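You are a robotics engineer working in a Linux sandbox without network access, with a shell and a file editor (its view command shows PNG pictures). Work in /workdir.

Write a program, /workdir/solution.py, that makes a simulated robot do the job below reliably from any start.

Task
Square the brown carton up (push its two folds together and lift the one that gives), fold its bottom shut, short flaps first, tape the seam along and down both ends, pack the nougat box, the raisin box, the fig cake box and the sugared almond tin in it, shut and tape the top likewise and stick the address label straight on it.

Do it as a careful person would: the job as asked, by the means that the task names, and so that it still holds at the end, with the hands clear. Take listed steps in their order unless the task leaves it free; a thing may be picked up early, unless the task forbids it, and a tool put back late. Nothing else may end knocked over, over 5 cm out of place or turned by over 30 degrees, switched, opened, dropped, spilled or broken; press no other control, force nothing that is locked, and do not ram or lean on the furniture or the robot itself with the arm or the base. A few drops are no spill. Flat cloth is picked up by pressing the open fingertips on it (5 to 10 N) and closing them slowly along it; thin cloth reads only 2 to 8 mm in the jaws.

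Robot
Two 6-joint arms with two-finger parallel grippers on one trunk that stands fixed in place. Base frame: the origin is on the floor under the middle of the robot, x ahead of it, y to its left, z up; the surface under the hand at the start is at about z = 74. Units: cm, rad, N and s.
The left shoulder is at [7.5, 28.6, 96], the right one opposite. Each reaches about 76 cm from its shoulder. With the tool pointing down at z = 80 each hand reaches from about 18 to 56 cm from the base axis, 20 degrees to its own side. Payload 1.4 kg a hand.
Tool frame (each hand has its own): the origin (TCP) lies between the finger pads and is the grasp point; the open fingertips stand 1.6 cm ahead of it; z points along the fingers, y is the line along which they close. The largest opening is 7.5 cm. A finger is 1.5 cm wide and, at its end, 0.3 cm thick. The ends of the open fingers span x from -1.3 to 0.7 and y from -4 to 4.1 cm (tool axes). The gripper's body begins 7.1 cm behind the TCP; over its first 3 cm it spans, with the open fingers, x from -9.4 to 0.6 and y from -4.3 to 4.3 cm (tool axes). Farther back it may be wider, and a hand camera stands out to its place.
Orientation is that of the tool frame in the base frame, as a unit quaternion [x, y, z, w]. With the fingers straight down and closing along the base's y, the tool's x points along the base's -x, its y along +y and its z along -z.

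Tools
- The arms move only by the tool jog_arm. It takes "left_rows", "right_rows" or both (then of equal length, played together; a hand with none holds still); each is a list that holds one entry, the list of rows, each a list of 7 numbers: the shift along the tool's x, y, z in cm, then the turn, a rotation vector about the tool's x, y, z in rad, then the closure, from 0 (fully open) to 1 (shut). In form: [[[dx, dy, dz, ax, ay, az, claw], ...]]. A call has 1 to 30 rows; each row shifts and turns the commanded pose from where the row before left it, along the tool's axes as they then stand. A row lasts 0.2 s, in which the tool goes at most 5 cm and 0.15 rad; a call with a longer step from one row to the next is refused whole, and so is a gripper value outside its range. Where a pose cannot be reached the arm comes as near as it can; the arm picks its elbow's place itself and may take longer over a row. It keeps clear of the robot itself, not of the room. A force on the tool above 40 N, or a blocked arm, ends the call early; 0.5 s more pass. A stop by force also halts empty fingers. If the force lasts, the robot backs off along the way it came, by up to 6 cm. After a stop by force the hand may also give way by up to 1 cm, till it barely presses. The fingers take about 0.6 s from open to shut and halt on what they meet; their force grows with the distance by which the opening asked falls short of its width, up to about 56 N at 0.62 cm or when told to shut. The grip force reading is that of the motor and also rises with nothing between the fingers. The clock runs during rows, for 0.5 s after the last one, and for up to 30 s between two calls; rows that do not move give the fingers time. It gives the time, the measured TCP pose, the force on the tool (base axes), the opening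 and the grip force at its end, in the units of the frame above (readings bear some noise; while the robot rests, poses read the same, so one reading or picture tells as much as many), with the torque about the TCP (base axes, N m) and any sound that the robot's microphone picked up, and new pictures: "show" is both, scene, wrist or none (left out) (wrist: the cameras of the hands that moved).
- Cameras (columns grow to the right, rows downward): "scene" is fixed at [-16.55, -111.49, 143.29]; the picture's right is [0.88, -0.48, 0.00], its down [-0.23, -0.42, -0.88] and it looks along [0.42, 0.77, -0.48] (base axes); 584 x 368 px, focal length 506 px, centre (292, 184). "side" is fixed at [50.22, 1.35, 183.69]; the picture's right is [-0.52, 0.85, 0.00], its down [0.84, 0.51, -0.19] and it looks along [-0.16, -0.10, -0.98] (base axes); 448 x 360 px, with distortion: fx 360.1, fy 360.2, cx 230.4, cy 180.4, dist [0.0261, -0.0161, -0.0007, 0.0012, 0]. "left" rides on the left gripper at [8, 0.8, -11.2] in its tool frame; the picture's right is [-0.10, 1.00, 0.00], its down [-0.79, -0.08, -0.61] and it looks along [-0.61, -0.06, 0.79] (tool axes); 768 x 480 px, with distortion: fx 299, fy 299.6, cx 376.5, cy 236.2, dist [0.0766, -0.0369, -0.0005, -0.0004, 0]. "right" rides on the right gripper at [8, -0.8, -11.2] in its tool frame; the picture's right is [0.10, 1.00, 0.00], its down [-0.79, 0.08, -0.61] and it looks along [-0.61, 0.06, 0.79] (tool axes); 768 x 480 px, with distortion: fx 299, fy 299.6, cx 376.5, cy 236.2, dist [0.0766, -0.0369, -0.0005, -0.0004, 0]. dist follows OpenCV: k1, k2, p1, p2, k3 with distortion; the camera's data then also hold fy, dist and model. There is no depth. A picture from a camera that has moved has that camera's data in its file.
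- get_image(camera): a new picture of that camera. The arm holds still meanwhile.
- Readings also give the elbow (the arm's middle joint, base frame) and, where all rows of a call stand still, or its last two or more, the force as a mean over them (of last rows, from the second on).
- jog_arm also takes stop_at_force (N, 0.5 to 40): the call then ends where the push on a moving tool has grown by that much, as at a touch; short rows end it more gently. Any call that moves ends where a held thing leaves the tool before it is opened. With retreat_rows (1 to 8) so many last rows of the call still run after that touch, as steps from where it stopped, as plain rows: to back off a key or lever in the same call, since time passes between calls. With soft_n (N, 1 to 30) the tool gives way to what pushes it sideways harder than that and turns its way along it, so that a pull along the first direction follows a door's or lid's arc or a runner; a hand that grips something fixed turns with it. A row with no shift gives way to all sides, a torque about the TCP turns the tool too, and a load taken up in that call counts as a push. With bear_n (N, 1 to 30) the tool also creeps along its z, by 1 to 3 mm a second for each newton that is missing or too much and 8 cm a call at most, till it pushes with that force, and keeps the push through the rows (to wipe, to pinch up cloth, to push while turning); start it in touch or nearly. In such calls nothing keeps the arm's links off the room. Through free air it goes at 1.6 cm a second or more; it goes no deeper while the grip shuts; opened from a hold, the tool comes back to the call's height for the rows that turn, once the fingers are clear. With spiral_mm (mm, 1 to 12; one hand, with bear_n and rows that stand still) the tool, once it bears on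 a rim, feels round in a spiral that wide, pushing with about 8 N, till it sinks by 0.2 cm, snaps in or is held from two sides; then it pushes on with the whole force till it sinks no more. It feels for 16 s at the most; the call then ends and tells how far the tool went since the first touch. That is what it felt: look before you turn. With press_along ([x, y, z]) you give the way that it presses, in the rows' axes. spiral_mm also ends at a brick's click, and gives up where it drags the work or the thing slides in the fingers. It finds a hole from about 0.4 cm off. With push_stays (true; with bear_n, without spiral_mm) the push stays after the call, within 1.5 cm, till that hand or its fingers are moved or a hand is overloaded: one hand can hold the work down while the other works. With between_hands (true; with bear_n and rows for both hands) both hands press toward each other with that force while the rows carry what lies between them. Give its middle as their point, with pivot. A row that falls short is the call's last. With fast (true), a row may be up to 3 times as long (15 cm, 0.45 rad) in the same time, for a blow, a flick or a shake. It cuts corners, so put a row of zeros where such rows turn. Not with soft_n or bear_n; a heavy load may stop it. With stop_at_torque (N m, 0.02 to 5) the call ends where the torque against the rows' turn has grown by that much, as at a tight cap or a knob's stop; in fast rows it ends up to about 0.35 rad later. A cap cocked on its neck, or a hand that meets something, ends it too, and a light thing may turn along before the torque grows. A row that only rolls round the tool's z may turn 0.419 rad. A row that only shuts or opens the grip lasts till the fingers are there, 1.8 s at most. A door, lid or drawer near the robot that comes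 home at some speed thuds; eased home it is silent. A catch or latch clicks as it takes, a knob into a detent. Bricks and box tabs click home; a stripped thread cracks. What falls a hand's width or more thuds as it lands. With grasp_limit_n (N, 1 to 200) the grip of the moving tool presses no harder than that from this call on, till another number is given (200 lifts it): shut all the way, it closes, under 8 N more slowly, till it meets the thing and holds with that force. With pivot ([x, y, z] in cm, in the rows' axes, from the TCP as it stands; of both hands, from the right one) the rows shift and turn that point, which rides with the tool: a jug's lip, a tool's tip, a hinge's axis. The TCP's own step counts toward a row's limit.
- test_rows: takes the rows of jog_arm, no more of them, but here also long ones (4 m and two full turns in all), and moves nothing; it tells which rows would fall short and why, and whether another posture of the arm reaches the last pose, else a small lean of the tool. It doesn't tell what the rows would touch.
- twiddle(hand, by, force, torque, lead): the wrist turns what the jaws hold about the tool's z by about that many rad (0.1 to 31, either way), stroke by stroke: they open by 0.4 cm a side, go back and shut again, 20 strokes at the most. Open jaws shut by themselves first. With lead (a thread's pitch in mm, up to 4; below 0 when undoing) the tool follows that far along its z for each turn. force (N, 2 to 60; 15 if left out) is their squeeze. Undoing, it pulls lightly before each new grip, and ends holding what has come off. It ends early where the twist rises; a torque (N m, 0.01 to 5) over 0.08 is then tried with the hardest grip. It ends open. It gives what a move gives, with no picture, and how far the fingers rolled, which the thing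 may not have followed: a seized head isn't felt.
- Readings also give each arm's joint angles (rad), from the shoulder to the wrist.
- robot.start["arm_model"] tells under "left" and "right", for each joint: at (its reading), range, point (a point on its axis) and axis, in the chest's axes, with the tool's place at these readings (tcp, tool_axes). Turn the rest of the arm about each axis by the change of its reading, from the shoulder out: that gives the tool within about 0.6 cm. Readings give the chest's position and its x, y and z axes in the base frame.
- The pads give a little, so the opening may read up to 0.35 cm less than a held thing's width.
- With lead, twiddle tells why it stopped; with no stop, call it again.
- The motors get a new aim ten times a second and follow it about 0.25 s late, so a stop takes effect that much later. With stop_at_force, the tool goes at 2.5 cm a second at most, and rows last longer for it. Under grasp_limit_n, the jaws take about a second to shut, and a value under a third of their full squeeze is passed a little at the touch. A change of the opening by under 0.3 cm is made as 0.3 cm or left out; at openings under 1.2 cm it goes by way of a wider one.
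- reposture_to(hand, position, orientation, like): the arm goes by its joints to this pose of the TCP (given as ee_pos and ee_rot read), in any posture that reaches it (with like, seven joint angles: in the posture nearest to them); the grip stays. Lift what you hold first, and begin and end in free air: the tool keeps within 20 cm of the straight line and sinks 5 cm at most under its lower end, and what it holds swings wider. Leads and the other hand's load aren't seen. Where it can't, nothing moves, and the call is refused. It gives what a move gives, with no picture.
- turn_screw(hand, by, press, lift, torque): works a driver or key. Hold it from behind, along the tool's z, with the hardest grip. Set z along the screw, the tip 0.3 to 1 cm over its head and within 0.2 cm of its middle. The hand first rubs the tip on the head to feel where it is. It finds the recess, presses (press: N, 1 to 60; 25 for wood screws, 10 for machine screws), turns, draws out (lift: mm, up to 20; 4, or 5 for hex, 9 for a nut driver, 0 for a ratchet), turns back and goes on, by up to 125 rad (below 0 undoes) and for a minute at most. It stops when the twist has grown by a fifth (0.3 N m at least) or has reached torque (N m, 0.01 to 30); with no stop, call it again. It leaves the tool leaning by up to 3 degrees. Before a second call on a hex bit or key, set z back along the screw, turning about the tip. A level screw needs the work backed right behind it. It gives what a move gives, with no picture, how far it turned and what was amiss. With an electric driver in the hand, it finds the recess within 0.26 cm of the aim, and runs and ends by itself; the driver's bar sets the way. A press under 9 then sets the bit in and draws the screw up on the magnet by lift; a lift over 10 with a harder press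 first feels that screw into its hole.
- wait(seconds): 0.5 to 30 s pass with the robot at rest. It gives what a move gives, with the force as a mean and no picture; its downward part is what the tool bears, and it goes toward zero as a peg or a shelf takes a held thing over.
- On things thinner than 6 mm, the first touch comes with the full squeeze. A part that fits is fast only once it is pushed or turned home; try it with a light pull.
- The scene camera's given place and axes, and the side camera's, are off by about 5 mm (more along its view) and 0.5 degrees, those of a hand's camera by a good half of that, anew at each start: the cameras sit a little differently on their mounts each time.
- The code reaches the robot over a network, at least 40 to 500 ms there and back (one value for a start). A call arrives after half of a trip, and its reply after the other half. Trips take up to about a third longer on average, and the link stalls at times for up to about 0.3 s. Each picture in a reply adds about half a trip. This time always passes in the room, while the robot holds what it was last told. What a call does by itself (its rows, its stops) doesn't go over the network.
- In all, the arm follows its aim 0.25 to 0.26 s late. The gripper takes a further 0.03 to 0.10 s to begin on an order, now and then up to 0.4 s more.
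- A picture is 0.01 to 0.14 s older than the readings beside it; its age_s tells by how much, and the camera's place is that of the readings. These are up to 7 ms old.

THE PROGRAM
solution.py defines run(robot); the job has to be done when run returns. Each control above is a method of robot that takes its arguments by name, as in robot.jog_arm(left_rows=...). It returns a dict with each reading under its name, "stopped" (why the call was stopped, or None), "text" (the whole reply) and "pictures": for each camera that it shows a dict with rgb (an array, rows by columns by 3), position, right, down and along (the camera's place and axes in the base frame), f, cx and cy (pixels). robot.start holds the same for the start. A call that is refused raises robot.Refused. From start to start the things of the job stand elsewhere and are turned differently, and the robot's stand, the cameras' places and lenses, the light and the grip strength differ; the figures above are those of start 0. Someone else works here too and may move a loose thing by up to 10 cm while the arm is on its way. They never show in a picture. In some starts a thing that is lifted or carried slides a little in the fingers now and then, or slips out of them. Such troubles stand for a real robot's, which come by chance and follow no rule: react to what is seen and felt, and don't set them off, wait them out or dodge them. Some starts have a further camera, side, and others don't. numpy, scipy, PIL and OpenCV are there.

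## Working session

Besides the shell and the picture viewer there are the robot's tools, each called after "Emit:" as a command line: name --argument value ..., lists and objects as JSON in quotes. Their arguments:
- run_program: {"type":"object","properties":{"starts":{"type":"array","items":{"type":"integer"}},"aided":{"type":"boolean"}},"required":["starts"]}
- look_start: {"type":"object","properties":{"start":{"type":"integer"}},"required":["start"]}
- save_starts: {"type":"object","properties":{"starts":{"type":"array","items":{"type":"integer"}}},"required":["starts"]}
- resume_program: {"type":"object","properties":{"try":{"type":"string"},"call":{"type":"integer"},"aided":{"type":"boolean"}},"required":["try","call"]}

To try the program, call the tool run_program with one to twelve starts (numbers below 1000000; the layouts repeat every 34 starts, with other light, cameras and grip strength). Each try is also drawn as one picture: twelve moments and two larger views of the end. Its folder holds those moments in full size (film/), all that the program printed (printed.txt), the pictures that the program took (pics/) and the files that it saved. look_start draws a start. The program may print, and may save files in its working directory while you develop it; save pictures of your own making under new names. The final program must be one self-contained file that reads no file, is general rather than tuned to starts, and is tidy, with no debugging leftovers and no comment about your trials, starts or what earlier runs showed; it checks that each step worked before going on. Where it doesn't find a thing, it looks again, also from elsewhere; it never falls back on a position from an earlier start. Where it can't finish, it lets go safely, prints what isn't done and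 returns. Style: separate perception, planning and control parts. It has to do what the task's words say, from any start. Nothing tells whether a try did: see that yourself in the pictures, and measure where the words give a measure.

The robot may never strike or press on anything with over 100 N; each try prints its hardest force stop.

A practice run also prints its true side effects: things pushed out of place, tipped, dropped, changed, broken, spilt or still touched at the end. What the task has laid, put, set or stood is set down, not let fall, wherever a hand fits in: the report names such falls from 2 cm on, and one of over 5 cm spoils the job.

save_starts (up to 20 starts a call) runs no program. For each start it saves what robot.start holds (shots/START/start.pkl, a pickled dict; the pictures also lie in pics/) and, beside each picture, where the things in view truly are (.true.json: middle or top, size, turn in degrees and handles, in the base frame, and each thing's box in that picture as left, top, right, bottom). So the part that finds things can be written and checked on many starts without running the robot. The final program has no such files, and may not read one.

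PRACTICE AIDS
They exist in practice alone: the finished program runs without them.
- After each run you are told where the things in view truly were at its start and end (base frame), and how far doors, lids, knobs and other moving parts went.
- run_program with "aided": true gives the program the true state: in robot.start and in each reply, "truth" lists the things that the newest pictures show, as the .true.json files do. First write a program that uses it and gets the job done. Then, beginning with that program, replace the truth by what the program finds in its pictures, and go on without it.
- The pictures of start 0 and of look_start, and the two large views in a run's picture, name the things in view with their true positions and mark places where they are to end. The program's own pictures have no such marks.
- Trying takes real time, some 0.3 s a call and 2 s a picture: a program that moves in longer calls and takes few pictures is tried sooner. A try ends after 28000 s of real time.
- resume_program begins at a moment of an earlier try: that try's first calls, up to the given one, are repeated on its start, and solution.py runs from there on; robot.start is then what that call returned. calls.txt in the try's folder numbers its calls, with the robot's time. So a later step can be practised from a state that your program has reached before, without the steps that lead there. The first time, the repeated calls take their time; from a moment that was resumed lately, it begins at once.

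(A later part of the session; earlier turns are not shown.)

```bash
cd /workdir && head -c 29000 src/g_plans.py
```

```text
# ======================================================================================================================
# Planning: the stances of each step, and where on the table they have room
# ======================================================================================================================
EDGE = vec(0.5, 0, 1.6)


def footprint(place, length=LENGTH + 2 * BOARD, width=WIDTH + 2 * BOARD):
    """The room over a rectangle on the table."""
    return Block(place, (length, width, 200))


def rim(blocks):
    """Points along the blocks' edges."""
    t = np.linspace(0, 1, 6)[:, None, None]
    return np.vstack([b.pose @ ((b.form[2][:, 0] * t + b.form[2][:, 1] * (1 - t)) * b.half).reshape(-1, 3) for b in blocks])


def shortfall(have, need, scale):
    return np.maximum(need - np.ravel(have), 0) / scale


class Plan:
    """A step at a place of the carton (x along it). FREE: the numbers that it may choose, with usual value and leeway."""
    FREE = {}
    OPENING, SPARE, OVERHANG = 3.0, 2.4, 0.0
    thing, lack = 'carton', 0.0

    def __init__(self, place=None, **given):
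        self.place = place
        vars(self).update({name: usual for name, (usual, _) in self.FREE.items()}, **given)

    def at(self, place):
        moved = copy.copy(self)
        moved.place = place
        return moved

    def follow(self, world):
        """Takes over where the thing is now believed to be."""
        self.place = world.place(self.thing)

    def stances(self):
        """Key stances, each a pose or push for one hand or both."""
        return []

    def footprints(self):
        """The room that the carton takes up in this step."""
        return [footprint(self.place)]

    def own(self, hand):
        return hand_balls(self.OPENING)

    def obstacles(self, world):
        return world.blocks('carton', *GOODS)

    def wants(self, world):
        """What the stances lack in reach and room; 1 is a slight lack, 4 is none left."""
        stances, blocks, wants, led = self.stances(), self.obstacles(world), [], {}
        for hand in HANDS:
            poses = {i: stance[hand] for i, stance in enumerate(stances) if hand in stance}
            if poses:
                room = Room(world, hand, self.own(hand), blocks)
                q, margins = map(np.array, zip(*map(room.posture, poses.values())))
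                led[hand] = dict(zip(poses, q + [strain(hand, pose) for pose in poses.values()]))
                centres, radii = room.balls(q)
                wants += [shortfall(margins, 0.16, 0.04), shortfall(room.trunk_gaps(np.array(list(led[hand].values()))), 1.5, 0.5),
                          shortfall((distances(blocks, centres).min(-1) - radii).min(1), self.SPARE, self.SPARE / 4),
                          shortfall((centres[..., 2] - TABLE - radii)[:, 19:].min(1), 1.2, 0.3)]
        pairs = [i for i, stance in enumerate(stances) if len(stance) == 2]
        if pairs:
            wants.append(shortfall(arms_apart(*(np.array([led[hand][i] for i in pairs]) for hand in HANDS)), 3.2, 0.6))
        return np.concatenate(wants + [self.crowding(world)])

    def crowding(self, world):
        """What the carton lacks in room among the things and within the table's edges."""
        low = rim(world.blocks('carton', *GOODS))
        low = low[low[:, 2] < TABLE + 9]
        return shortfall([(block.distance(low).min() - 2.4, world.spare(rim([block])).min() + self.OVERHANG) for block in self.footprints()], 0, 0.6)

    def taken(self, world):
        """Balls (x, y, z, radius) that the arms take up in this step."""
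        balls = []
        for hand, pose in (item for stance in self.stances() for item in stance.items()):
            room = Room(world, hand, self.own(hand))
            centres, radii = room.balls(room.posture(pose)[0])
            balls.append(np.c_[centres[0], radii])
        return np.vstack(balls)


def tune(world, plans, leeway=()):
    """Sets the plans' free numbers and, given a leeway, their common place (x, y, yaw); gives the worst lack left."""
    free = [(plan, name, *values) for plan in plans for name, values in plan.FREE.items()]
    first, moves = plans[0].place, len(leeway)
    place_of = lambda steps: on_table(*(vec(*first.p[:2], first.yaw) + steps * leeway))

    def residuals(steps):
        for (plan, name, usual, spread), step in zip(free, steps[moves:]):
            setattr(plan, name, usual + spread * step)
        for plan in plans if moves else ():
            plan.place = place_of(steps[:3])
        return np.concatenate([steps] + [plan.wants(world) for plan in plans])

    starts = np.zeros((1, moves + len(free)))
    if moves and residuals(starts[0]).max() > 2:
        grid = np.array([(x, y, turn) for x in np.arange(-1.2, 1.3, 0.4) for y in np.arange(-2.8, 2.9, 0.35) for turn in (-2, -1, 0, 1)])
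        crowded = np.array([max(plan.at(place_of(at)).crowding(world).max() for plan in plans) for at in grid])
        grid = grid[crowded < crowded.min() + 3]
        starts = np.pad(grid[np.random.default_rng(0).permutation(len(grid))[:80]], ((0, 0), (0, len(free))))
        starts = starts[np.argsort([norm(residuals(steps)) for steps in starts])]
    found = []
    while len(starts) and len(found) < 5:
        steps = starts[0]
        starts = starts[norm(starts - steps) > 1.1]
        if len(steps):
            steps = optimize.least_squares(residuals, steps, bounds=(-3, 3), ftol=1e-2, xtol=1e-2, max_nfev=25).x
        found.append(steps)
        if residuals(steps)[len(steps):].max() < 0.8:
            break
    steps = min(found, key=lambda steps: norm(residuals(steps)))
    plans[0].lack = residuals(steps)[len(steps):].max()
    return plans[0].lack


def best_of(world, plans):
    """The first of the plans that lacks next to nothing, else the one that lacks least."""
    tried = []
    for plan in plans:
        plan.lack = plan.wants(world).max()
        if plan.lack < 0.3:
            return plan
        tried.append(plan)
    return min(tried, key=lambda plan: plan.lack)


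def suits(world, plan):
    """Whether the carton stands about as well for the plan where it is as at the plan's place."""
    place = world.place('carton')
    return (place.gap(plan.place) < vec(0.8, 0.05)).all() or tune(world, [plan.at(place)]) < max(1.5, plan.lack + 0.6)


class Sliding(Plan):
    """Fingertips press on the flat carton, at the given points of it, and slide it from start toward the place."""
    FREE = dict(bow_x=(0, 3), bow_y=(0, 3), bow_turn=(0, 0.1))
    OPENING, OVERHANG = 0.0, 7.0
    SIZE, PRESS = (24.6, 37.4), 5.0
    points, shares = {}, np.linspace(0, 1, 9)[1:-1]

    def pose(self, share):
        """The carton at that share of its way; one hand alone does not turn it."""
        bow, turn = 4 * share * (1 - share), wrap(self.place.yaw - self.start.yaw) * (len(self.points) != 1)
        x, y, _ = self.start.toward(self.place, share).p + bow * vec(self.bow_x, self.bow_y, 0)
        return on_table(x, y, self.start.yaw + turn * (share + bow * self.bow_turn))

    def follow(self, world):
        self.start = world.place('carton')

    def pressing(self, share, z=0.7, force=0.0):
        stance = {}
        for hand, point in self.points.items():
            side, at = (1 if hand == 'left' else -1), self.pose(share) @ vec(*point, z)
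            out, way = at - ARM_BASE[hand], self.pose(share + 0.02) @ vec(*point, z) - at
            own = vec(-0.25, 0.3 * side, 1.6)
            R = rot(Z, heading(out)) @ rot(Y, -np.interp(norm(out[:2]), (44, 68), (22, 54))) @ down(-90 * side)
            stance[hand] = Push(tip_at(at, R, own), force * (0.35 * unit(way) - Z), own)
        return stance

    def stances(self):
        return [self.pressing(share, 0.7, self.PRESS) for share in self.shares] if self.points else []

    def footprints(self):
        return [footprint(self.pose(share), *self.SIZE) for share in self.shares if 0 < share < 1]

    def stroke(self, world):
        """The plan for the points under which the carton gets farthest, with the shares of the way that it gets."""
        ring = [vec(x, y) for x in (-9, 0, 9) for y in (-15, -7, 7, 15) if x or abs(y) > 7]
        leftward = lambda point: (self.start.R[:2, :2] @ point)[1]
        options = [dict(left=point, right=-point) for point in sorted(ring, key=leftward, reverse=True) if leftward(point) > 0]
        options += [{hand: vec(0, 0)} for hand in HANDS]
        worst, turn, strokes = max(tune(world, [self]) + 0.5, 3.0), abs(wrap(self.place.yaw - self.start.yaw)), []
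        for points in options:
            stroke, gone, lacks = copy.copy(self), [], []
            stroke.points = points
            for share in np.linspace(0, 1, 9):
                stroke.shares = [share]
                tips = np.array([push @ push.own for push in stroke.pressing(share).values()])
                lacks.append(np.r_[stroke.wants(world), shortfall(world.spare(tips), 3, 0.5)].max())
                if lacks[-1] > worst:
                    break
                gone.append(share)
            stroke.shares = gone
            if len(gone) > 1:
                useful = len(points) == 2 or norm(self.place.p - self.start.p) > 2.5
                strokes.append((gone[-1] * (1 if len(points) == 2 else 0.4 if turn > 3 else 1.1) * useful - 0.02 * max(lacks[:len(gone)]), stroke))
        return max(strokes, key=lambda scored: scored[0])[1] if strokes else None


class Squaring(Plan):
    """The left fingers pin a flap of the flat carton's lower side; the right ones push the right fold in and lift it."""
    FREE = dict(rim_tilt=(55, 3), pin_tilt=(42, 3), lift_tilt=(8, 7), left_tilt=(69, 3), right_tilt=(69, 3))
    OPENING = 0.0
    # The wall's angle; then the pushes toward the hinge and across the wall, the radius, the fingers' lean and their x.
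    CRACK = np.array([(0, 2.5, 0, 15.2, 24, -4), (5, 3, 1, 15.2, 28, -4), (12, 3, 1, 15.2, 36, -4),
                      (25, 2.5, 1, 15.2, 52, -4), (32, 2, 1, 14.9, 55, -3.6)])
    LIFT = np.array([(5, 0, 0, 14.6, 32, -4), (13, 1.5, 1, 14.1, 42, -4), (25, 1, 1, 13.8, 54, -4), (45, 0.5, 1, 13.4, 60, -3),
                     (65, 0, 1, 12.7, 60, 0.5), (87, 0, 1, 11.7, 54, 4), (138, 0, 1, 11.7, 34, 4)])
    LOWER_TIP, LEFT_TIP, RIGHT_TIP = vec(-0.25, -FULL_GAP / 2, 1.6), vec(-0.25, 0.3, 1.6), vec(-0.25, -0.3, 1.6)

    @property
    def fold(self):
        """On the table under the lower side's right fold, at the bottom flaps' hinge."""
        return self.place @ Pose((-HEIGHT / 2, -3.5, 0))

    def follow(self, world):
        super().follow(world)
        self.opened = 90 - next(iter(world.rest('carton')), 88)

    def rim(self, x, z):
        """The open jaws' lower finger, which is thin enough for the rim that the lower flap shows beyond the upper one."""
        return self.fold @ tip_at((x, 14.5, z), rot(Y, -self.rim_tilt) @ down(-90), self.LOWER_TIP)

    def pin(self, x, z):
        return self.fold @ tip_at((x, 9, z), rot(Y, -self.pin_tilt) @ down(-90), self.LEFT_TIP)

    def edge(self, y, z, lean=24, x=-4):
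        return self.fold @ tip_at((x, y, z), rot(X, lean) @ down(0, self.lift_tilt), self.RIGHT_TIP)

    def lift(self, angle, force=1.0, felt=(-15.3, 0.3), table=LIFT):
        """The right hand with the wall raised so far; felt is the y and z at which it would meet the flat fold."""
        inward, across, radius, lean, x = (np.interp(angle, table[:, 0], column) for column in table.T[1:])
        c, s = cos_sin(angle)
        pose = self.edge(felt[0] + 15.2 - radius * c, felt[1] + radius * s, lean, x)
        return Push(pose, force * self.fold.R @ (vec(0, s, c) * across + vec(0, c, -s) * inward), self.RIGHT_TIP)

    def under(self, angle):
        """The right hand beside the wall that stands so far up."""
        return self.lift(max(min(angle, 87) - 9, 5), 0, (-17.2, 0.3))

    def stances(self):
        pinned = Push(self.pin(-6, 0.7), -9 * Z, self.LEFT_TIP)
        sequel = Upending(start=self.fold @ Pose((HEIGHT / 2 + 0.8, LENGTH / 2, 0)), left_tilt=self.left_tilt, right_tilt=self.right_tilt)
        return [dict(left=self.rim(-9, 0.2), right=self.edge(-17.5, 0.3)), dict(left=self.pin(-9, 1.5), right=self.under(13)),
                *sequel.first_stances(), *(dict(left=pinned, right=self.lift(angle)) for angle in (13, 25, 45, 87, 138))]

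    def footprints(self):
        return [footprint(self.place @ Pose((0.2, 3.9, 0)), 23, 42.8), footprint(self.fold @ Pose((-9, 12, 0)), 3, 8)]


class Upending(Plan):
    """Both hands pinch the side flaps of the lying carton (at start, x away from its mouth) and roll it onto its far end."""
    FREE = dict(left_tilt=(69, 3), right_tilt=(69, 3), left_retilt=(60, 6), right_retilt=(60, 4))
    HALF, DEPTH, GRIP, LEAN, TURN = SHORT_WALL, 22.3, 6.2, 0, -90
    OPENING = 3.4

    @property
    def mouth(self):
        return self.start @ Pose(X * -10)

    @property
    def end(self):
        return self.place.spun(self.TURN) @ Pose(X * (self.GRIP + self.HALF - LONG_WALL - SHORT_WALL + BOARD / 2))

    def rolled(self, turn, second, lift=0.0, back=0.0):
        """The hands with the carton rolled so far, in their first grip or in their second, which they take at 50 degrees."""
        c, s = cos_sin(turn)
        under = self.mouth.toward(self.end, np.interp(turn, (0, 50, 90), (0, 0.5, 1))) if turn else self.mouth
        tilts = (self.left_retilt + 50, self.right_retilt + 50) if second else (self.left_tilt, self.right_tilt)
        return {hand: (under @ tip_at((0, side * self.HALF, self.DEPTH * s + self.GRIP * c + lift),
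                                      rot(Y, turn - tilt) @ rot(X, -side * self.LEAN) @ down())).ahead(-back)
                for hand, side, tilt in zip(HANDS, (1, -1), tilts)}

    def follow(self, world):
        shear = math.radians(world.rest('carton')[0])
        self.start = world.place('carton') @ Pose((0.8, WIDTH / 2 - (self.GRIP - BOARD) * math.tan(shear), 0))

    def first_stances(self):
        return [self.rolled(0, False, 0, 3.6)]

    def stances(self):
        return [*self.first_stances(), self.rolled(50, False), self.rolled(50, True), self.rolled(90, True, 1), self.rolled(90, True, 0, 5)]


class Righting(Upending):
    """The same for the carton that lies on a short wall with its bottom shut."""
    FREE = dict(Upending.FREE, left_tilt=(60, 4), right_tilt=(60, 4))
    HALF, DEPTH, GRIP, LEAN, TURN = LONG_WALL, 15.2, 11.0, 9, 0

    def follow(self, world):
        self.start = world.place('carton')


class Bringing(Plan):
    """One hand pinches an upright flap of the open carton (at start) and draws the carton to the place."""
    OPENING = 5.0

    @classmethod
    def options(cls, place, start, hinge):
        return (cls(place, start=start, hand=hand, grip=Pose(R=rot(Z, 90 * flap - 90)) @ tip_at(
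                    (0, (SHORT_WALL, LONG_WALL)[flap % 2], hinge + 4.8), down(roll, tilt)))
                for tilt in (15, 30, 0, 45) for flap in (1, 3, 0, 2) for hand in HANDS[::-1] for roll in (0, 180))

    def follow(self, world):
        self.start = world.place('carton')

    def way(self):
        return [self.start.toward(self.place, share).shifted(Z * 0.4) @ self.grip for share in np.linspace(0, 1, 6)]

    def stances(self):
        way = self.way()
        return [{self.hand: pose} for pose in (way[0].ahead(-5), *way, way[-1].ahead(-5))]


class Folding(Plan):
    """Stances on the upper flaps, whose hinges are at the given height. Flaps 0 to 3 are those at +x, +y, -x and -y."""

    @property
    def across(self):
        return self.place.spun(-90)

    def long_pinch(self, flap, angle, lead=0.0):
        """The right hand's pinch on the end of a long flap that is bent in so far."""
        side = flap - 2
        tilt = 75 if flap == 3 and self.hinge == BOTTOM_UP else 68
        hinge = self.across @ Pose((LONG_WALL * side, -8.9 if flap == 3 else -7.8, self.hinge), rot(Y, -angle * side))
        return hinge @ tip_at((0, 0, 4.3), rot(Y, -lead * side) @ down(90, tilt))

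    def pair(self, frame, half, hinge, x, orientations, angle, force, out, up):
        """Both hands' open jaws on the backs of the flaps at the frame's left and right, which are folded so far."""
        c, s = cos_sin(angle)
        own = vec(-1 + 1.5 * ramp(angle, 30, 60), 0, 1.6)
        point = lambda side: (x, side * (half + out - 5.8 * s + 0.2 * c), hinge + up + 5.8 * c + 0.2 * s)
        force = force * ramp(angle, 25, 50)
        return {hand: Push(frame @ tip_at(point(side), R, own), frame.R @ vec(0, -side * c, -s) * force, own)
                for hand, side, R in zip(HANDS, (1, -1), orientations)}


class Tucking(Folding):
    """With the carton across: the short flaps are creased and folded, and the near long flap is bent over them."""
    FREE = dict(crease_tilt=(36, 6), left_lean=(22, 7), right_lean=(3, 7), left_tilt=(36, 5), hold_lean=(10, 6))
    creasers = {0: 'left', 2: 'left'}

    def short_pinch(self, flap, angle, back=0.0):
        side = 1 - flap
        hinge = self.across @ Pose((1.8, SHORT_WALL * side, self.hinge - HINGE_DROP), rot(X, angle * side))
        return (hinge @ tip_at((0, 0, 4.8), down(0, self.crease_tilt))).ahead(-back)

    def shorts(self, angle, force=0.0, out=0.0, up=0.0):
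        orientations = rot(Y, -self.left_lean) @ down(-90, self.left_tilt), rot(Y, -self.right_lean) @ down(90, 45)
        return self.pair(self.across, SHORT_WALL, self.hinge - HINGE_DROP, 0, orientations, angle, force, out, up)

    def hold(self, x, y, z, lean=0.0):
        """The left fingers' slanted edge laid over both short flaps."""
        return self.across @ tip_at((x, y, self.hinge + z), rot(Y, -self.hold_lean - lean) @ rot(X, -44) @ down(90), vec(-1, 0, 1.6))

    def stances(self):
        return [*({hand: self.short_pinch(flap, *at)} for flap, hand in self.creasers.items() for at in ((0, 5.8), (0, 0), (52, 0))),
                self.shorts(22, 0, 4.5, 1), self.shorts(55, 3.1), self.shorts(120, 3.1),
                dict(left=self.hold(2.5, 14, 5, 15), right=self.long_pinch(1, 0)), dict(left=self.hold(3, -6, 4.5)),
                dict(left=Push(self.hold(3.2, -6, -1.2), -2.5 * Z), right=self.long_pinch(1, 38, 2)),
                *(dict(right=self.long_pinch(*at).ahead(-back)) for at, back in (((1, 0), 6.5), ((1, 70, 2), 0), ((3, 0, 6), 6.5), ((3, 0), 0)))]


def gun_grip(tilt, along):
    """The right hand's pose on the gun's handle, from the roller."""
    c, s = cos_sin(tilt)
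    return Pose((along, HANDLE_Y, -0.6), aim(vec(s, 0, -c), vec(-1, 0, -1)))


class Sealing(Folding):
    """With the carton lengthwise: the second long flap is bent, both are folded and held, and the tape is rolled on."""
    FREE = dict(lean=(20, 6), weigh_tilt=(48, 3), weigh_x=(-7.5, 0.8), grip_tilt=(30, 6), grip_along=(-18.6, 1.0), shift=(7, 3),
                side_yaw=(-50, 10))
    ROLLER, LEG = 1.25, 5.6
    END = SHORT_WALL + BOARD / 2 + ROLLER
    GUN_BALLS = np.array([(0, 0, 1.5, 1.7), (0, 0, -1.5, 1.7), (-4, 2, 0, 3.5), (-10.1, 5.7, 0, 6.2), (-20, 3, 0, 2), (-26.5, 3, 0, 2.3)])
    held = None

    @property
    def grip(self):
        return self.held or gun_grip(self.grip_tilt, self.grip_along)

    def follow(self, world):
        super().follow(world)
        self.held = (world.place('gun') @ GUN_ROLLER).inv() if 'gun' in world.held else None

    @property
    def pushed(self):
        return self.at(self.place @ Pose(X * self.shift))

    def longs(self, angle, force=0.0, out=0.0, up=0.0):
        orientations = [rot(Y, -self.lean) @ down(-90 * side, 47) for side in (1, -1)]
        return self.pair(self.place, LONG_WALL, self.hinge, -2, orientations, angle, force, out, up)

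    def weigh(self, z, force=0.0, back=0.0, aside=0.0):
        """The left hand's open jaws astride the seam, near its near end."""
        pose = self.place @ tip_at((self.weigh_x - back, aside, self.hinge + z), down(0, self.weigh_tilt), EDGE)
        return Push(pose, -Z * force, EDGE)

    def side_hold(self, z, force=0.0):
        return Push(self.place @ tip_at((-5, 5.8, self.hinge + z), down(self.side_yaw, 48), EDGE), -Z * force, EDGE)

    def roller(self, x, z, slope, ahead=0.0, press=0.0):
        """The right hand with the gun's roller over the seam, z above the lid, and the handle so far from upright."""
        c, s = cos_sin(slope)
        frame = Pose((x, 0, self.hinge + 0.2 + z), np.column_stack([(s, 0, -c), (c, 0, s), -Y]))
        return Push(self.place @ frame @ self.grip, self.place.R @ vec(ahead, 0, -press), self.grip.inv().p)

    def gun_load(self):
        return np.c_[self.grip.inv() @ self.GUN_BALLS[:, :3], self.GUN_BALLS[:, 3]]

    def stances(self):
        end, pushed, weigh = self.END, self.pushed, self.weigh(0.2, 12)
        hold = pushed.side_hold(0.2, 12)
        return [dict(right=self.long_pinch(3, 0)), dict(right=self.long_pinch(3, 70, 2)), self.longs(22, 0, 4.5, 1), self.longs(60, 4.8),
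                self.longs(84, 4.8), dict(left=self.weigh(7)), dict(left=weigh, right=self.roller(end + 1.8, -self.LEG, 21)),
                dict(left=weigh, right=self.roller(end, -self.LEG, 19, -3.5)), dict(left=weigh, right=self.roller(end - 2.7, self.ROLLER, 33, 0, 4)),
                dict(left=weigh, right=self.roller(0.5, self.ROLLER, 26, 0, 6)), dict(right=self.roller(1.7 - end, self.ROLLER, 44, 0, 6)),
                dict(right=self.roller(-end, -1.8, 46, 2, 1)), dict(left=hold, right=pushed.roller(-end, -2.4, 55, 4, 1)),
                dict(left=hold, right=pushed.roller(-end, -self.LEG, 55, 4, 1)), dict(left=hold, right=pushed.roller(-end - 3.8, -self.LEG, 35)),
                *self.sequel(pushed.place @ Pose(X * 1.0)).first_stances()]

    def footprints(self):
        return [footprint(self.place), footprint(self.pushed.place @ Pose(X * 1.5))]

    def obstacles(self, world):
        return world.blocks('carton', 'gun', *GOODS)

    def wants(self, world):
        camera = GUN_ROLLER @ self.grip @ hand_balls(0)[-1, :3]
        return np.r_[super().wants(world), shortfall(camera[2], 3.6, 0.3)]


class Toppling(Plan):
    """The open jaws' outer pads squeeze the upturned carton (at start) near its near end and lift it; it swings onto its far wall."""
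    FREE = dict(first_tilt=(68, 4), last_tilt=(20, 7))
    OPENING = FULL_GAP
    INSET, GRIP = 3.0, 12.5

    @classmethod
    def starting(cls, start):
        return cls(start=start)

    def follow(self, world):
        self.start = world.place('carton')

    def hands(self, frame, share, out=0.0, force=0.0, back=0.0):
        R = rot(Y, -self.first_tilt - (self.last_tilt - self.first_tilt) * share)
        stance = {}
        for hand, side in zip(HANDS, (1, -1)):
            own = vec(-0.25, 3.75 * side, 1.5)
            pose = frame @ tip_at(Y * side * (LONG_WALL + BOARD / 2 + out), R @ rot(X, -42 * side) @ down(), own)
            stance[hand] = Push(pose.ahead(-back), -frame.R[:, 1] * side * force, own)
        return stance

    def taking(self, *how):
        return self.hands(self.start @ Pose((self.INSET - SHORT_WALL - BOARD / 2, 0, self.GRIP)), 0, *how)

    def hanging(self, share, ahead, z, *how):
        """On the way to, or at, the place where the carton is to lie."""
        under = (self.start @ Pose(X * (self.INSET - SHORT_WALL - BOARD / 2))).toward(self.place @ Pose(X * (ahead - 1.3)), share)
        return self.hands(under.shifted(Z * z), share, *how)

    def lifting(self, share, force):
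        top = math.hypot(2 * SHORT_WALL + BOARD - self.INSET, self.GRIP) + 2.0
        return self.hanging(share, 5.5, self.GRIP + (top - self.GRIP) * share, 0, force)

    def lowering(self, ahead, z, *how):
        return self.hanging(1, ahead, 2 * SHORT_WALL + BOARD - self.INSET + z, *how)

    def first_stances(self):
        return [self.taking(0.8, 0, 5), self.taking(0, 6)]

    def stances(self):
        sequel = Righting(start=self.place)
        return [*self.first_stances(), self.lifting(0.5, 6), self.lifting(1, 6), self.lowering(0, 0, 0, 6), self.lowering(0, 0, 1, 0, 6),
                *sequel.first_stances()]

    def footprints(self):
        return [footprint(self.place @ Pose(X * -3.6), 17.4), footprint(self.place @ Pose(X * 4), 20)]


def label_pinch(x, z, tilt=68):
    return tip_at((x, 0, z), down(0, tilt) @ rot(Z, 90))


class Peeling(Plan):
    """The left hand pinches the end of the label that sticks out of the feeder, and lifts it off."""
    FREE = dict(tilt=(68, 6), back=(1.0, 0.25))
    thing = 'feeder'

    def pinch(self, back=0.0, up=0.0):
        return self.place @ label_pinch(1.6 - LABEL[0] / 2 - back, FEEDER_HEIGHT + up, self.tilt)

    def way(self):
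        return [self.pinch(back * self.back, up) for back, up in ((0.6, 1), (2.1, 3.5), (4.1, 7.5), (7.1, 11.5))]

    def stances(self):
        return [dict(left=pose) for pose in (self.pinch(5.5, 1), self.pinch(), *self.way())]

    def obstacles(self, world):
        return world.blocks('feeder')

    def crowding(self, world):
        return np.zeros(0)


class Labelling(Plan):
    """The left hand lays the label on the shut carton's left flap; the right fingers pin it and sweep it flat."""
    FREE = dict(sweep_yaw=(55, 10))
    SPOT = Pose((0, 3.0, TOP_UP + 0.25))

    def lay(self, x, z):
        return self.place @ self.SPOT @ label_pinch(x, z)

    def sweep(self, x, z, force=0.0, aside=0.0):
        return Push(self.place @ self.SPOT @ tip_at((x, -aside, z), down(self.sweep_yaw, 42), EDGE), -Z * force, EDGE)

    def stances(self):
        return [dict(left=self.lay(-2.6, 8), right=self.sweep(4, 4, 0, 9)), dict(left=self.lay(-4.3, 0.9), right=self.sweep(3.5, 0, 5)),
                dict(left=self.lay(-9.9, 3.5), right=self.sweep(0, 0, 5)), dict(right=self.sweep(-5, 0, 5))]

    first_stances = stances


def goods_grip(name, along, tilt):
    """The left hand's pose on one of the goods, from its foot."""
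    return tip_at((along, 0, max(0.9, GOODS[name][0][2] - (2.4 if name == TIN else 1.8))), down(0, tilt))


def goods_load(name, grip):
    length, width, height = GOODS[name][0]
    return np.array([(*(grip.inv() @ vec(x, 0, height / 2)), math.hypot(width, height) / 2 + 0.3)
                     for x in vec(-1, 0, 1) * (length - width) / 2])


class Fetching(Plan):
    """A hand takes a thing from the place, or sets it down there; grip is its pose from the thing, spin the thing's twin."""
    OPENING, SPARE = FULL_GAP, 1.0
    hand, spin = 'left', 0

    @classmethod
    def options(cls, world, thing, grips):
        """For each grip, and each turn that leaves the thing alike."""
        place = world.place(thing)
        facing = heading(place.p - ARM_BASE['left']) - place.yaw
        spins = sorted(range(0, 360, 15 if thing == TIN else 180), key=lambda spin: abs(wrap(spin - facing)))
        return [cls(place.spun(spin), thing=thing, grip=grip, spin=spin) for grip in grips for spin in spins]

    @property
    def pose(self):
        return self.place @ self.grip

    @property
    def hover(self):
        return self.pose.shifted(Z * 3).ahead(-4)

    def follow(self, world):
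        self.place = world.place(self.thing).spun(self.spin)

    def stances(self):
        return [{self.hand: pose} for pose in (self.pose, self.hover, self.pose.shifted(Z * 7))]

    def obstacles(self, world):
        return world.blocks(self.thing)

    def crowding(self, world):
        return np.zeros(0)


class Packing(Plan):
    """The left hand sets the goods side by side on the carton's floor."""
    # For each, in packing order: its x, y and lean as it is let go, and the grip's place along it and tilt.
    SLOTS = {'nougat box': (-3.5, -4.0, -15, 1.5, -12), 'fig cake box': (-4.7, 1.7, -4, 2.5, -14),
             'raisin box': (4.7, 1.7, -5, 2.6, -14), TIN: (6.2, -3.9, -14, 0, -24)}
    OPENING = 6.0
    held = {}

    def follow(self, world):
        super().follow(world)
        self.held = {name: world.place(name).inv() for name in world.held}

    def grip(self, name):
        return self.held.get(name) or goods_grip(name, *self.SLOTS[name][3:])

    def way(self, name):
        """The thing's foot, from above the flaps down to its slot."""
        x, y, lean = self.SLOTS[name][:3]
        side = -1.5 + 0.35 * (y + 1.5) + lean * 0.07
        steps = [(-2.5, 22.3, -22), (-2.5, 19.3, -22), (side - 0.5, 12, min(lean, -10)), (side + 0.3, 8.5, min(lean, -5)),
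                 (y, 4.2 if name == TIN else 3.6, lean), (y, 0.5, lean)]
        return [self.place @ Pose((x, y, z + abs(cos_sin(lean)[1]) * 2.6), rot(X, lean) @ rot(Z, 180 * (x > 0))) for y, z, lean in steps]

    def stances(self):
        return [dict(left=foot @ self.grip(name)) for name in self.SLOTS for foot in self.way(name)[1:]]


class Schedule:
    """The plans of all the steps, each at the place where it has most room, and the part of the table that they need."""

    def __init__(self, world):
        def placed(leeway, *plans):
            tune(world, plans, vec(*leeway))
            return plans[0]

        self.
```

```bash
cd /workdir && tail -c +29001 src/g_plans.py; cat src/c_shapes.py src/f_room.py
```

```text
square = placed((8, 10, 12), Squaring(on_table(49.5, -9, 0)))
        self.upend = Upending(start=self.square.fold @ Pose((HEIGHT / 2 + 0.8, LENGTH / 2, 0)))
        self.tuck = {BOTTOM_UP: placed((5, 5, 8), Tucking(on_table(41.5, -3.5, 64), hinge=BOTTOM_UP), self.upend),
                     TOP_UP: placed((5, 5, 8), Tucking(on_table(41.5, -3.5, 64), hinge=TOP_UP))}
        self.seal = {BOTTOM_UP: placed((5, 6, 10), Sealing(on_table(46, -11, 0), hinge=BOTTOM_UP, sequel=Toppling.starting)),
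                     TOP_UP: placed((5, 6, 10), Sealing(on_table(47, -12, 0), hinge=TOP_UP, sequel=Labelling))}
        self.topple = placed((5, 6, 10), Toppling(on_table(47.3, -4, 0), start=self.seal[BOTTOM_UP].pushed.place @ Pose(X)))
        self.right = placed((5, 6, 10), Righting(on_table(44, -4, 10), start=self.topple.place))
        self.pack = placed((6, 8, 12), Packing(on_table(40, -2.5, 55)))
        self.slide = placed((), Sliding(self.square.place, start=world.place('carton')))
        plans = [self.square, self.upend, *self.tuck.values(), *self.seal.values(), self.topple, self.right, self.pack]
        moves = [(self.right, self.pack)] + [(self.tuck[hinge], self.seal[hinge]) for hinge in self.tuck]
        self.footprints = [block for plan in plans + [self.slide] for block in plan.footprints()]
        self.footprints += [footprint(a.place.toward(b.place, share)) for a, b in moves for share in (0.3, 0.6)]
        balls = np.vstack([plan.taken(world) for plan in plans])
        self.balls = balls[balls[:, 2] - balls[:, 3] < TABLE + 9]

    def room(self, points):
        """From the points to what the carton and the arms will take up."""
        arms = spatial.distance.cdist(points.reshape(-1, 3), self.balls[:, :3]) - self.balls[:, 3]
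        return np.minimum(distances(self.footprints, points).min(-1), arms.min(1).reshape(points.shape[:-1]))

    def packing_grip(self, world, name):
        return best_of(world, Fetching.options(world, name, [self.pack.grip(name)]))

    def misplaced(self, world, name):
        """Whether one of the goods is in the way, or out of reach for the grip in which it is packed."""
        return self.room(rim(world.blocks_of(name))).min() < 2.2 or self.packing_grip(world, name).lack > 2.5

    def parking(self, world, name):
        """The plan for setting the thing in the hand down at a free place, from which it can be packed."""
        length, width, height = GOODS[name][0]
        spots = [(x, y, heading(vec(x, y, 0) - ARM_BASE['left']) + turn)
                 for x in np.arange(20, 58, 1.5) for y in np.arange(4, 62, 1.5) for turn in (0, -35, 35, -70, 70)]
        outline = np.array([(u * length / 2, v * width / 2, height) for u in (-1, 0, 1) for v in (-1, 1)])
        points = np.array([on_table(*spot) @ outline for spot in spots])
        others = world.blocks(name, 'carton')
        lacks = np.max([(4 - self.room(points).min(1)) / 0.7, (4.5 - distances(others, points - Z * (height - 1)).min((1, 2))) / 0.9,
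                        (2 - world.spare(points).min(1)) / 0.6, (norm((points.mean(1) - ARM_BASE['left'])[:, :2]) - 42) / 3], 0)
        lacks, best = np.maximum(lacks, 0), None
        for i in np.argsort(lacks + norm((points.mean(1) - (34, 30, 0))[:, :2]) / 100)[:250]:
            if best and best.lack < lacks[i] + 0.3:
                break
            put, again = (Fetching(on_table(*spots[i]), thing=name, grip=grip) for grip in (world.place(name).inv(), self.pack.grip(name)))
            put.lack = max(lacks[i], put.wants(world).max(), again.wants(world).max())
            best = put if not best or put.lack < best.lack else best
        return best


# ======================================================================================================================
# The things' shapes
# ======================================================================================================================
LENGTH, WIDTH, HEIGHT, FLAP, BOARD = 22.0, 15.0, 9.6, 7.5, 0.35
HINGE_DROP = 0.4
TIN = 'sugared almond tin'
GOODS = {'nougat box': ((13.0, 5.2, 2.4), 'red'), 'fig cake box': ((8.0, 5.0, 3.0), 'green'),
         'raisin box': ((8.5, 5.0, 3.6), 'purple'), TIN: ((5.2, 5.2, 5.8), 'tin')}
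LABEL, FEEDER_HEIGHT = (11.4, 7.6), 7.5
BOTTOM_UP, TOP_UP = 17.15, 9.95
LONG_WALL, SHORT_WALL = (WIDTH + BOARD) / 2, (LENGTH + BOARD) / 2
GUN_ROLLER, HANDLE_Y, HANDLE_WIDTH = Pose((10.1, -5.7, 2.9)), 3.05, 2.2


def carton_blocks(middle, shear=0.0, upper=(0, 0, 0, 0), lower=(0, 0, 0, 0)):
    """Walls and flaps about the carton's middle (x along it); flaps at +x, +y, -x and -y, their angles inward."""
    c, s = cos_sin(shear)
    blocks = []
    for i in range(4):
        long = i % 2
        spine = Pose(vec(-s, c, 0) * WIDTH / 2, rot(Z, 90)) if long else Pose(X * LENGTH / 2, rot(Z, shear))
        wall = middle.spun(180 * (i // 2)) @ spine @ Pose(X * BOARD / 2)
        span, height = (LENGTH, HEIGHT) if long else (WIDTH, HEIGHT - 2 * HINGE_DROP)
        blocks.append(Block(wall, (BOARD, span, height), 'brown'))
        for side, angles in ((1, upper), (-1, lower)):
            hinge = wall @ Pose(Z * side * height / 2, rot(Y, -side * angles[i]))
            blocks.append(Block(hinge @ Pose(Z * side * FLAP / 2), (BOARD, span - (0 if long else 1.0), FLAP), 'brown'))
    return blocks


def lying_carton(place, shear=88.0):
    """The carton on a long wall, x along its folds; the place is the middle of the flat one."""
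    c, s = cos_sin(shear)
    return carton_blocks(place @ Pose((0, (WIDTH - WIDTH * s) / 2, BOARD + WIDTH * c / 2), np.array([Z, X, Y])), shear)


def standing_carton(hinge, place, shear, *flaps):
    """The carton with its upper flaps' hinges at that height: on its open top flaps, or on its shut bottom."""
    return carton_blocks(place @ Pose(Z * (hinge - HEIGHT / 2)), shear, flaps, [90 * (hinge == TOP_UP)] * 4)


def toppled_carton(place):
    """The carton on a short wall, with its shut bottom toward +x."""
    return carton_blocks(place @ Pose(Z * (SHORT_WALL + BOARD / 2), rot(Y, -90)), lower=[90] * 4)


def goods_blocks(name, foot):
    size, paint = GOODS[name]
    return [Block(foot @ Pose(Z * size[2] / 2), size, paint, DRUM if paint == 'tin' else BOX)]


def label_blocks(height, foot):
    return [Block(foot @ Pose(Z * height), (*LABEL, 0.02), 'white')]


def feeder_blocks(foot):
    """The feeder with its label, from the table under the label's middle; the label comes out along -x."""
    return [*label_blocks(FEEDER_HEIGHT, foot), Block(foot @ Pose((2.95, 0, 3.8)), (10.9, 11.7, 7.1), 'dark')]


def gun_blocks(foot):
    """The tape gun, from the table under its reel: x from the handle to the roller, y to the blade's side."""
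    reel, roller = foot @ Pose(Z * GUN_ROLLER.p[2]), foot @ GUN_ROLLER
    return [Block(reel, (10.4, 10.4, 4.8), 'reel', DRUM), Block(reel @ Pose(Z * 2.5), (7.15, 7.15, 0.3), 'red', DRUM),
            Block(roller @ Pose((-22.4, HANDLE_Y, 0)), (12.8, 1.95, 2.75), 'red'), Block(roller @ Pose((-0.6, 0.8, 0)), (3.6, 4.2, 5.4))]


def table_blocks(corner):
    """The table's top from its near left corner on, with covers on its far and right sides, which are not looked for."""
    return [Block(corner @ Pose((22, -52, -0.2)), (44, 104, 0.4), 'wood'),
            Block(corner @ Pose((44, -52, -0.2)), (2, 106, 0.9)), Block(corner @ Pose((22, -104, -0.2)), (46, 2, 0.9))]


def poster_blocks(foot):
    """The instruction board, from the middle of its lower edge."""
    return [Block(foot @ Pose(R=rot(Y, -60.8)) @ Pose((15.1, 0, -0.1)), (30.2, 42.3, 0.3), 'paper')]


# ======================================================================================================================
# Planning: room to move
# ======================================================================================================================
TRUNK = Block(Pose((-3, 0, 60)), (36, 82, 54))


def other(hand):
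    return HANDS[hand == 'left']


def tip_at(point, R, own=TIP):
    """The tool pose with that orientation which has the fingertips, or another point of its own, at the point."""
    return Pose(np.asarray(point, float) - R @ own, R)


class Push(Pose):
    """A tool pose at which the tool is to exert a force (base axes) at a point of its own."""

    def __init__(self, pose, force=(0, 0, 0), own=TIP):
        super().__init__(pose.p, pose.R)
        self.force, self.own = np.array(force, float), np.array(own, float)


def strain(hand, pose):
    """How far the soft joints must be led past the pose for its push, short of where the arm would count as blocked."""
    if not isinstance(pose, Push):
        return np.zeros(6)
    axes, origins, _ = joint_axes(hand, solve_arm(hand, pose)[0])
    levers = np.cross(axes, pose @ pose.own - origins)
    lead = levers @ pose.force / JOINT_STIFFNESS
    return lead * min(1.0, 9.8 / max(norm(lead @ levers), 1e-6))


def arms_apart(left, right):
    """The room that the robot's own guard sees between its arms, for pairs of postures."""
    own = np.array([(-0.4, 0, -1, 1.0), (-3.6, 0, -5.6, 2.6), (-3.5, 0, -10.5, 4.6)])
    (a, r), (b, _) = arm_balls('left', left, own), arm_balls('right', right, own)
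    r = r + (0, 0, 0, 0.5, 0.7, 0.8, 0, 0, 0)
    return (norm(a[:, :, None] - b[:, None]) - r[:, None] - r).min((1, 2))


def distances(blocks, points):
    """From the points to each block, along a new last axis."""
    R, p, half = (np.array(column) for column in zip(*((b.pose.R, b.pose.p, b.half) for b in blocks)))
    drum = np.array([b.form is DRUM for b in blocks])
    local = (points @ np.hstack(R)).reshape(*points.shape[:-1], -1, 3) - np.einsum('ki,kij->kj', p, R)
    d = abs(local) - half
    d[..., drum, :2] = (norm(local[..., drum, :2]) - half[drum, 0])[..., None] * (1, 0) - (0, 99)
    return norm(np.maximum(d, 0)) + np.minimum(d.max(-1), 0)


class Room:
    """The room of an arm, and of the balls that ride on its tool; postures are joint angles as they read."""

    def __init__(self, world, hand, own, blocks=(), balls=None):
        flaws = world.belief[hand]
        self.hand, self.own, self.blocks, self.others = hand, own, list(blocks), balls
        self.zeros, self.floor = flaws[:6], world.floor
        self.foot = Pose(ARM_BASE[hand] + flaws[8:], from_rotvec((*flaws[6:8], 0))) @ Pose(-ARM_BASE[hand])

    def posture(self, pose):
        """The posture for a tool pose, and its least margin to a joint's end or to full stretch once it pushes."""
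        q, stretch = solve_arm(self.hand, self.foot.inv() @ pose)
        led = q - self.zeros + strain(self.hand, pose)
        return q - self.zeros, min((led - JOINT_LOW).min(), (JOINT_HIGH - led).min(), stretch)

    def balls(self, q):
        centres, radii = arm_balls(self.hand, q + self.zeros, self.own)
        return self.foot @ centres, radii

    def trunk_gaps(self, q):
        """For each posture: the room to the trunk and to the arm's own shoulder."""
        centres, radii = arm_balls(self.hand, q, hand_balls(0))
        trunk = TRUNK.distance(centres) - radii - 1.0
        trunk[:, 0] -= 4.4
        return np.c_[trunk.min(1), (norm(centres - ARM_BASE[self.hand]) - radii - 8)[:, :-4].min(1)]

    def gaps(self, q):
        """For each posture: the room to the trunk, the shoulder, the table, each block and the other balls."""
        centres, radii = self.balls(q)
        d = [centres[..., 2:] - self.floor]
        if self.blocks:
            d.append(distances(self.blocks, centres))
        if self.others is not None:
            d.append((norm(centres[:, :, None] - self.others[0]) - self.others[1]).min(-1, keepdims=True) - 2.0)
        return np.c_[self.trunk_gaps(q), (np.concatenate(d, -1) - radii[:, None]).min(1)]

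    def route(self, start, goal, spare):
        """Postures from start to goal that keep the spare room, save near ends that have less; None if none are found."""
        ends = np.array([start, goal])
        spare = np.r_[np.minimum(spare, (1.0, 1.0, 3.0)), np.full(self.gaps(ends).shape[1] - 3, spare)]
        slack = np.minimum(self.gaps(ends) - 0.3, spare)
        weight = vec(40, 40, 30, 22, 18, 12)
        length = lambda a, b: norm((a - b) * weight)

        def advance(a, b):
            q = np.linspace(a, b, int(length(a, b) / 1.2) + 2)
            need = np.minimum(spare, (slack + 0.2 * length(q[:, None], ends)[..., None]).min(1))
            hit = np.flatnonzero((self.gaps(q) < need).any(1))
            return q[max(hit[0] - 2, 0)] if len(hit) else b

        if advance(start, goal) is goal:
            return [start, goal]
        random, trees = np.random.default_rng(1), [[[start]], [[goal]]]
        nearest = lambda tree, q: tree[length(np.array([branch[-1] for branch in tree]), q).argmin()]
        for i in range(700):
            a, b = trees if i % 2 else trees[::-1]
            q = a[random.integers(len(a))][-1] + random.normal(size=6) / weight * random.choice([2, 5, 12])
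            q = np.clip(q, JOINT_LOW + vec(1, 1, 5, 1, 1, 1) * 0.1, JOINT_HIGH - 0.1)
            branch = nearest(a, q)
            q = advance(branch[-1], q)
            if length(q, branch[-1]) > 1:
                a.append(branch + [q])
                branch = nearest(b, q)
                met = advance(branch[-1], q)
                if met is q:
                    path = a[-1] + branch[::-1]
                    return shortened(path if i % 2 else path[::-1], lambda p, q: advance(p, q) is q, random)
                if length(met, branch[-1]) > 2:
                    b.append(branch + [met])
        return None

    def paced(self, path):
        """Tool readings, a row apart, along a path of postures; slower at its ends and where there is little room."""
        q = np.concatenate([np.linspace(a, b, 24, endpoint=False) for a, b in zip(path, path[1:])] + [path[-1:]])
        poses = [tool_pose(self.hand, angles) for angles in q]
        steps = np.c_[[a.gap(b) for a, b in zip(poses, poses[1:])], abs(np.diff(q, axis=0)).max(1)] / (4, 0.135, 0.16)
        cost = np.r_[0, np.cumsum(steps.max(1) / np.clip(self.gaps(q[1:])[:, 2:].min(1) / 6, 0.35, 1) + 1e-9)]
        marks = np.cumsum(np.r_[0.5, np.ones(max(math.ceil(cost[-1]) - 1, 0)), 0.5])
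        at = marks / marks[-1] * cost[-1]
        return [tool_pose(self.hand, angles) for angles in np.array([np.interp(at, cost, joint) for joint in q.T]).T]


def shortened(path, free, random):
    for _ in range(50):
        i, j = np.sort(random.uniform(0, len(path) - 1, 2))
        a, b = (path[int(t)] + (path[int(t) + 1] - path[int(t)]) * (t % 1) for t in (i, j))
        if int(j) > int(i) and free(a, b):
            path = path[:int(i) + 1] + [a, b] + path[int(j) + 1:]
    return path
```

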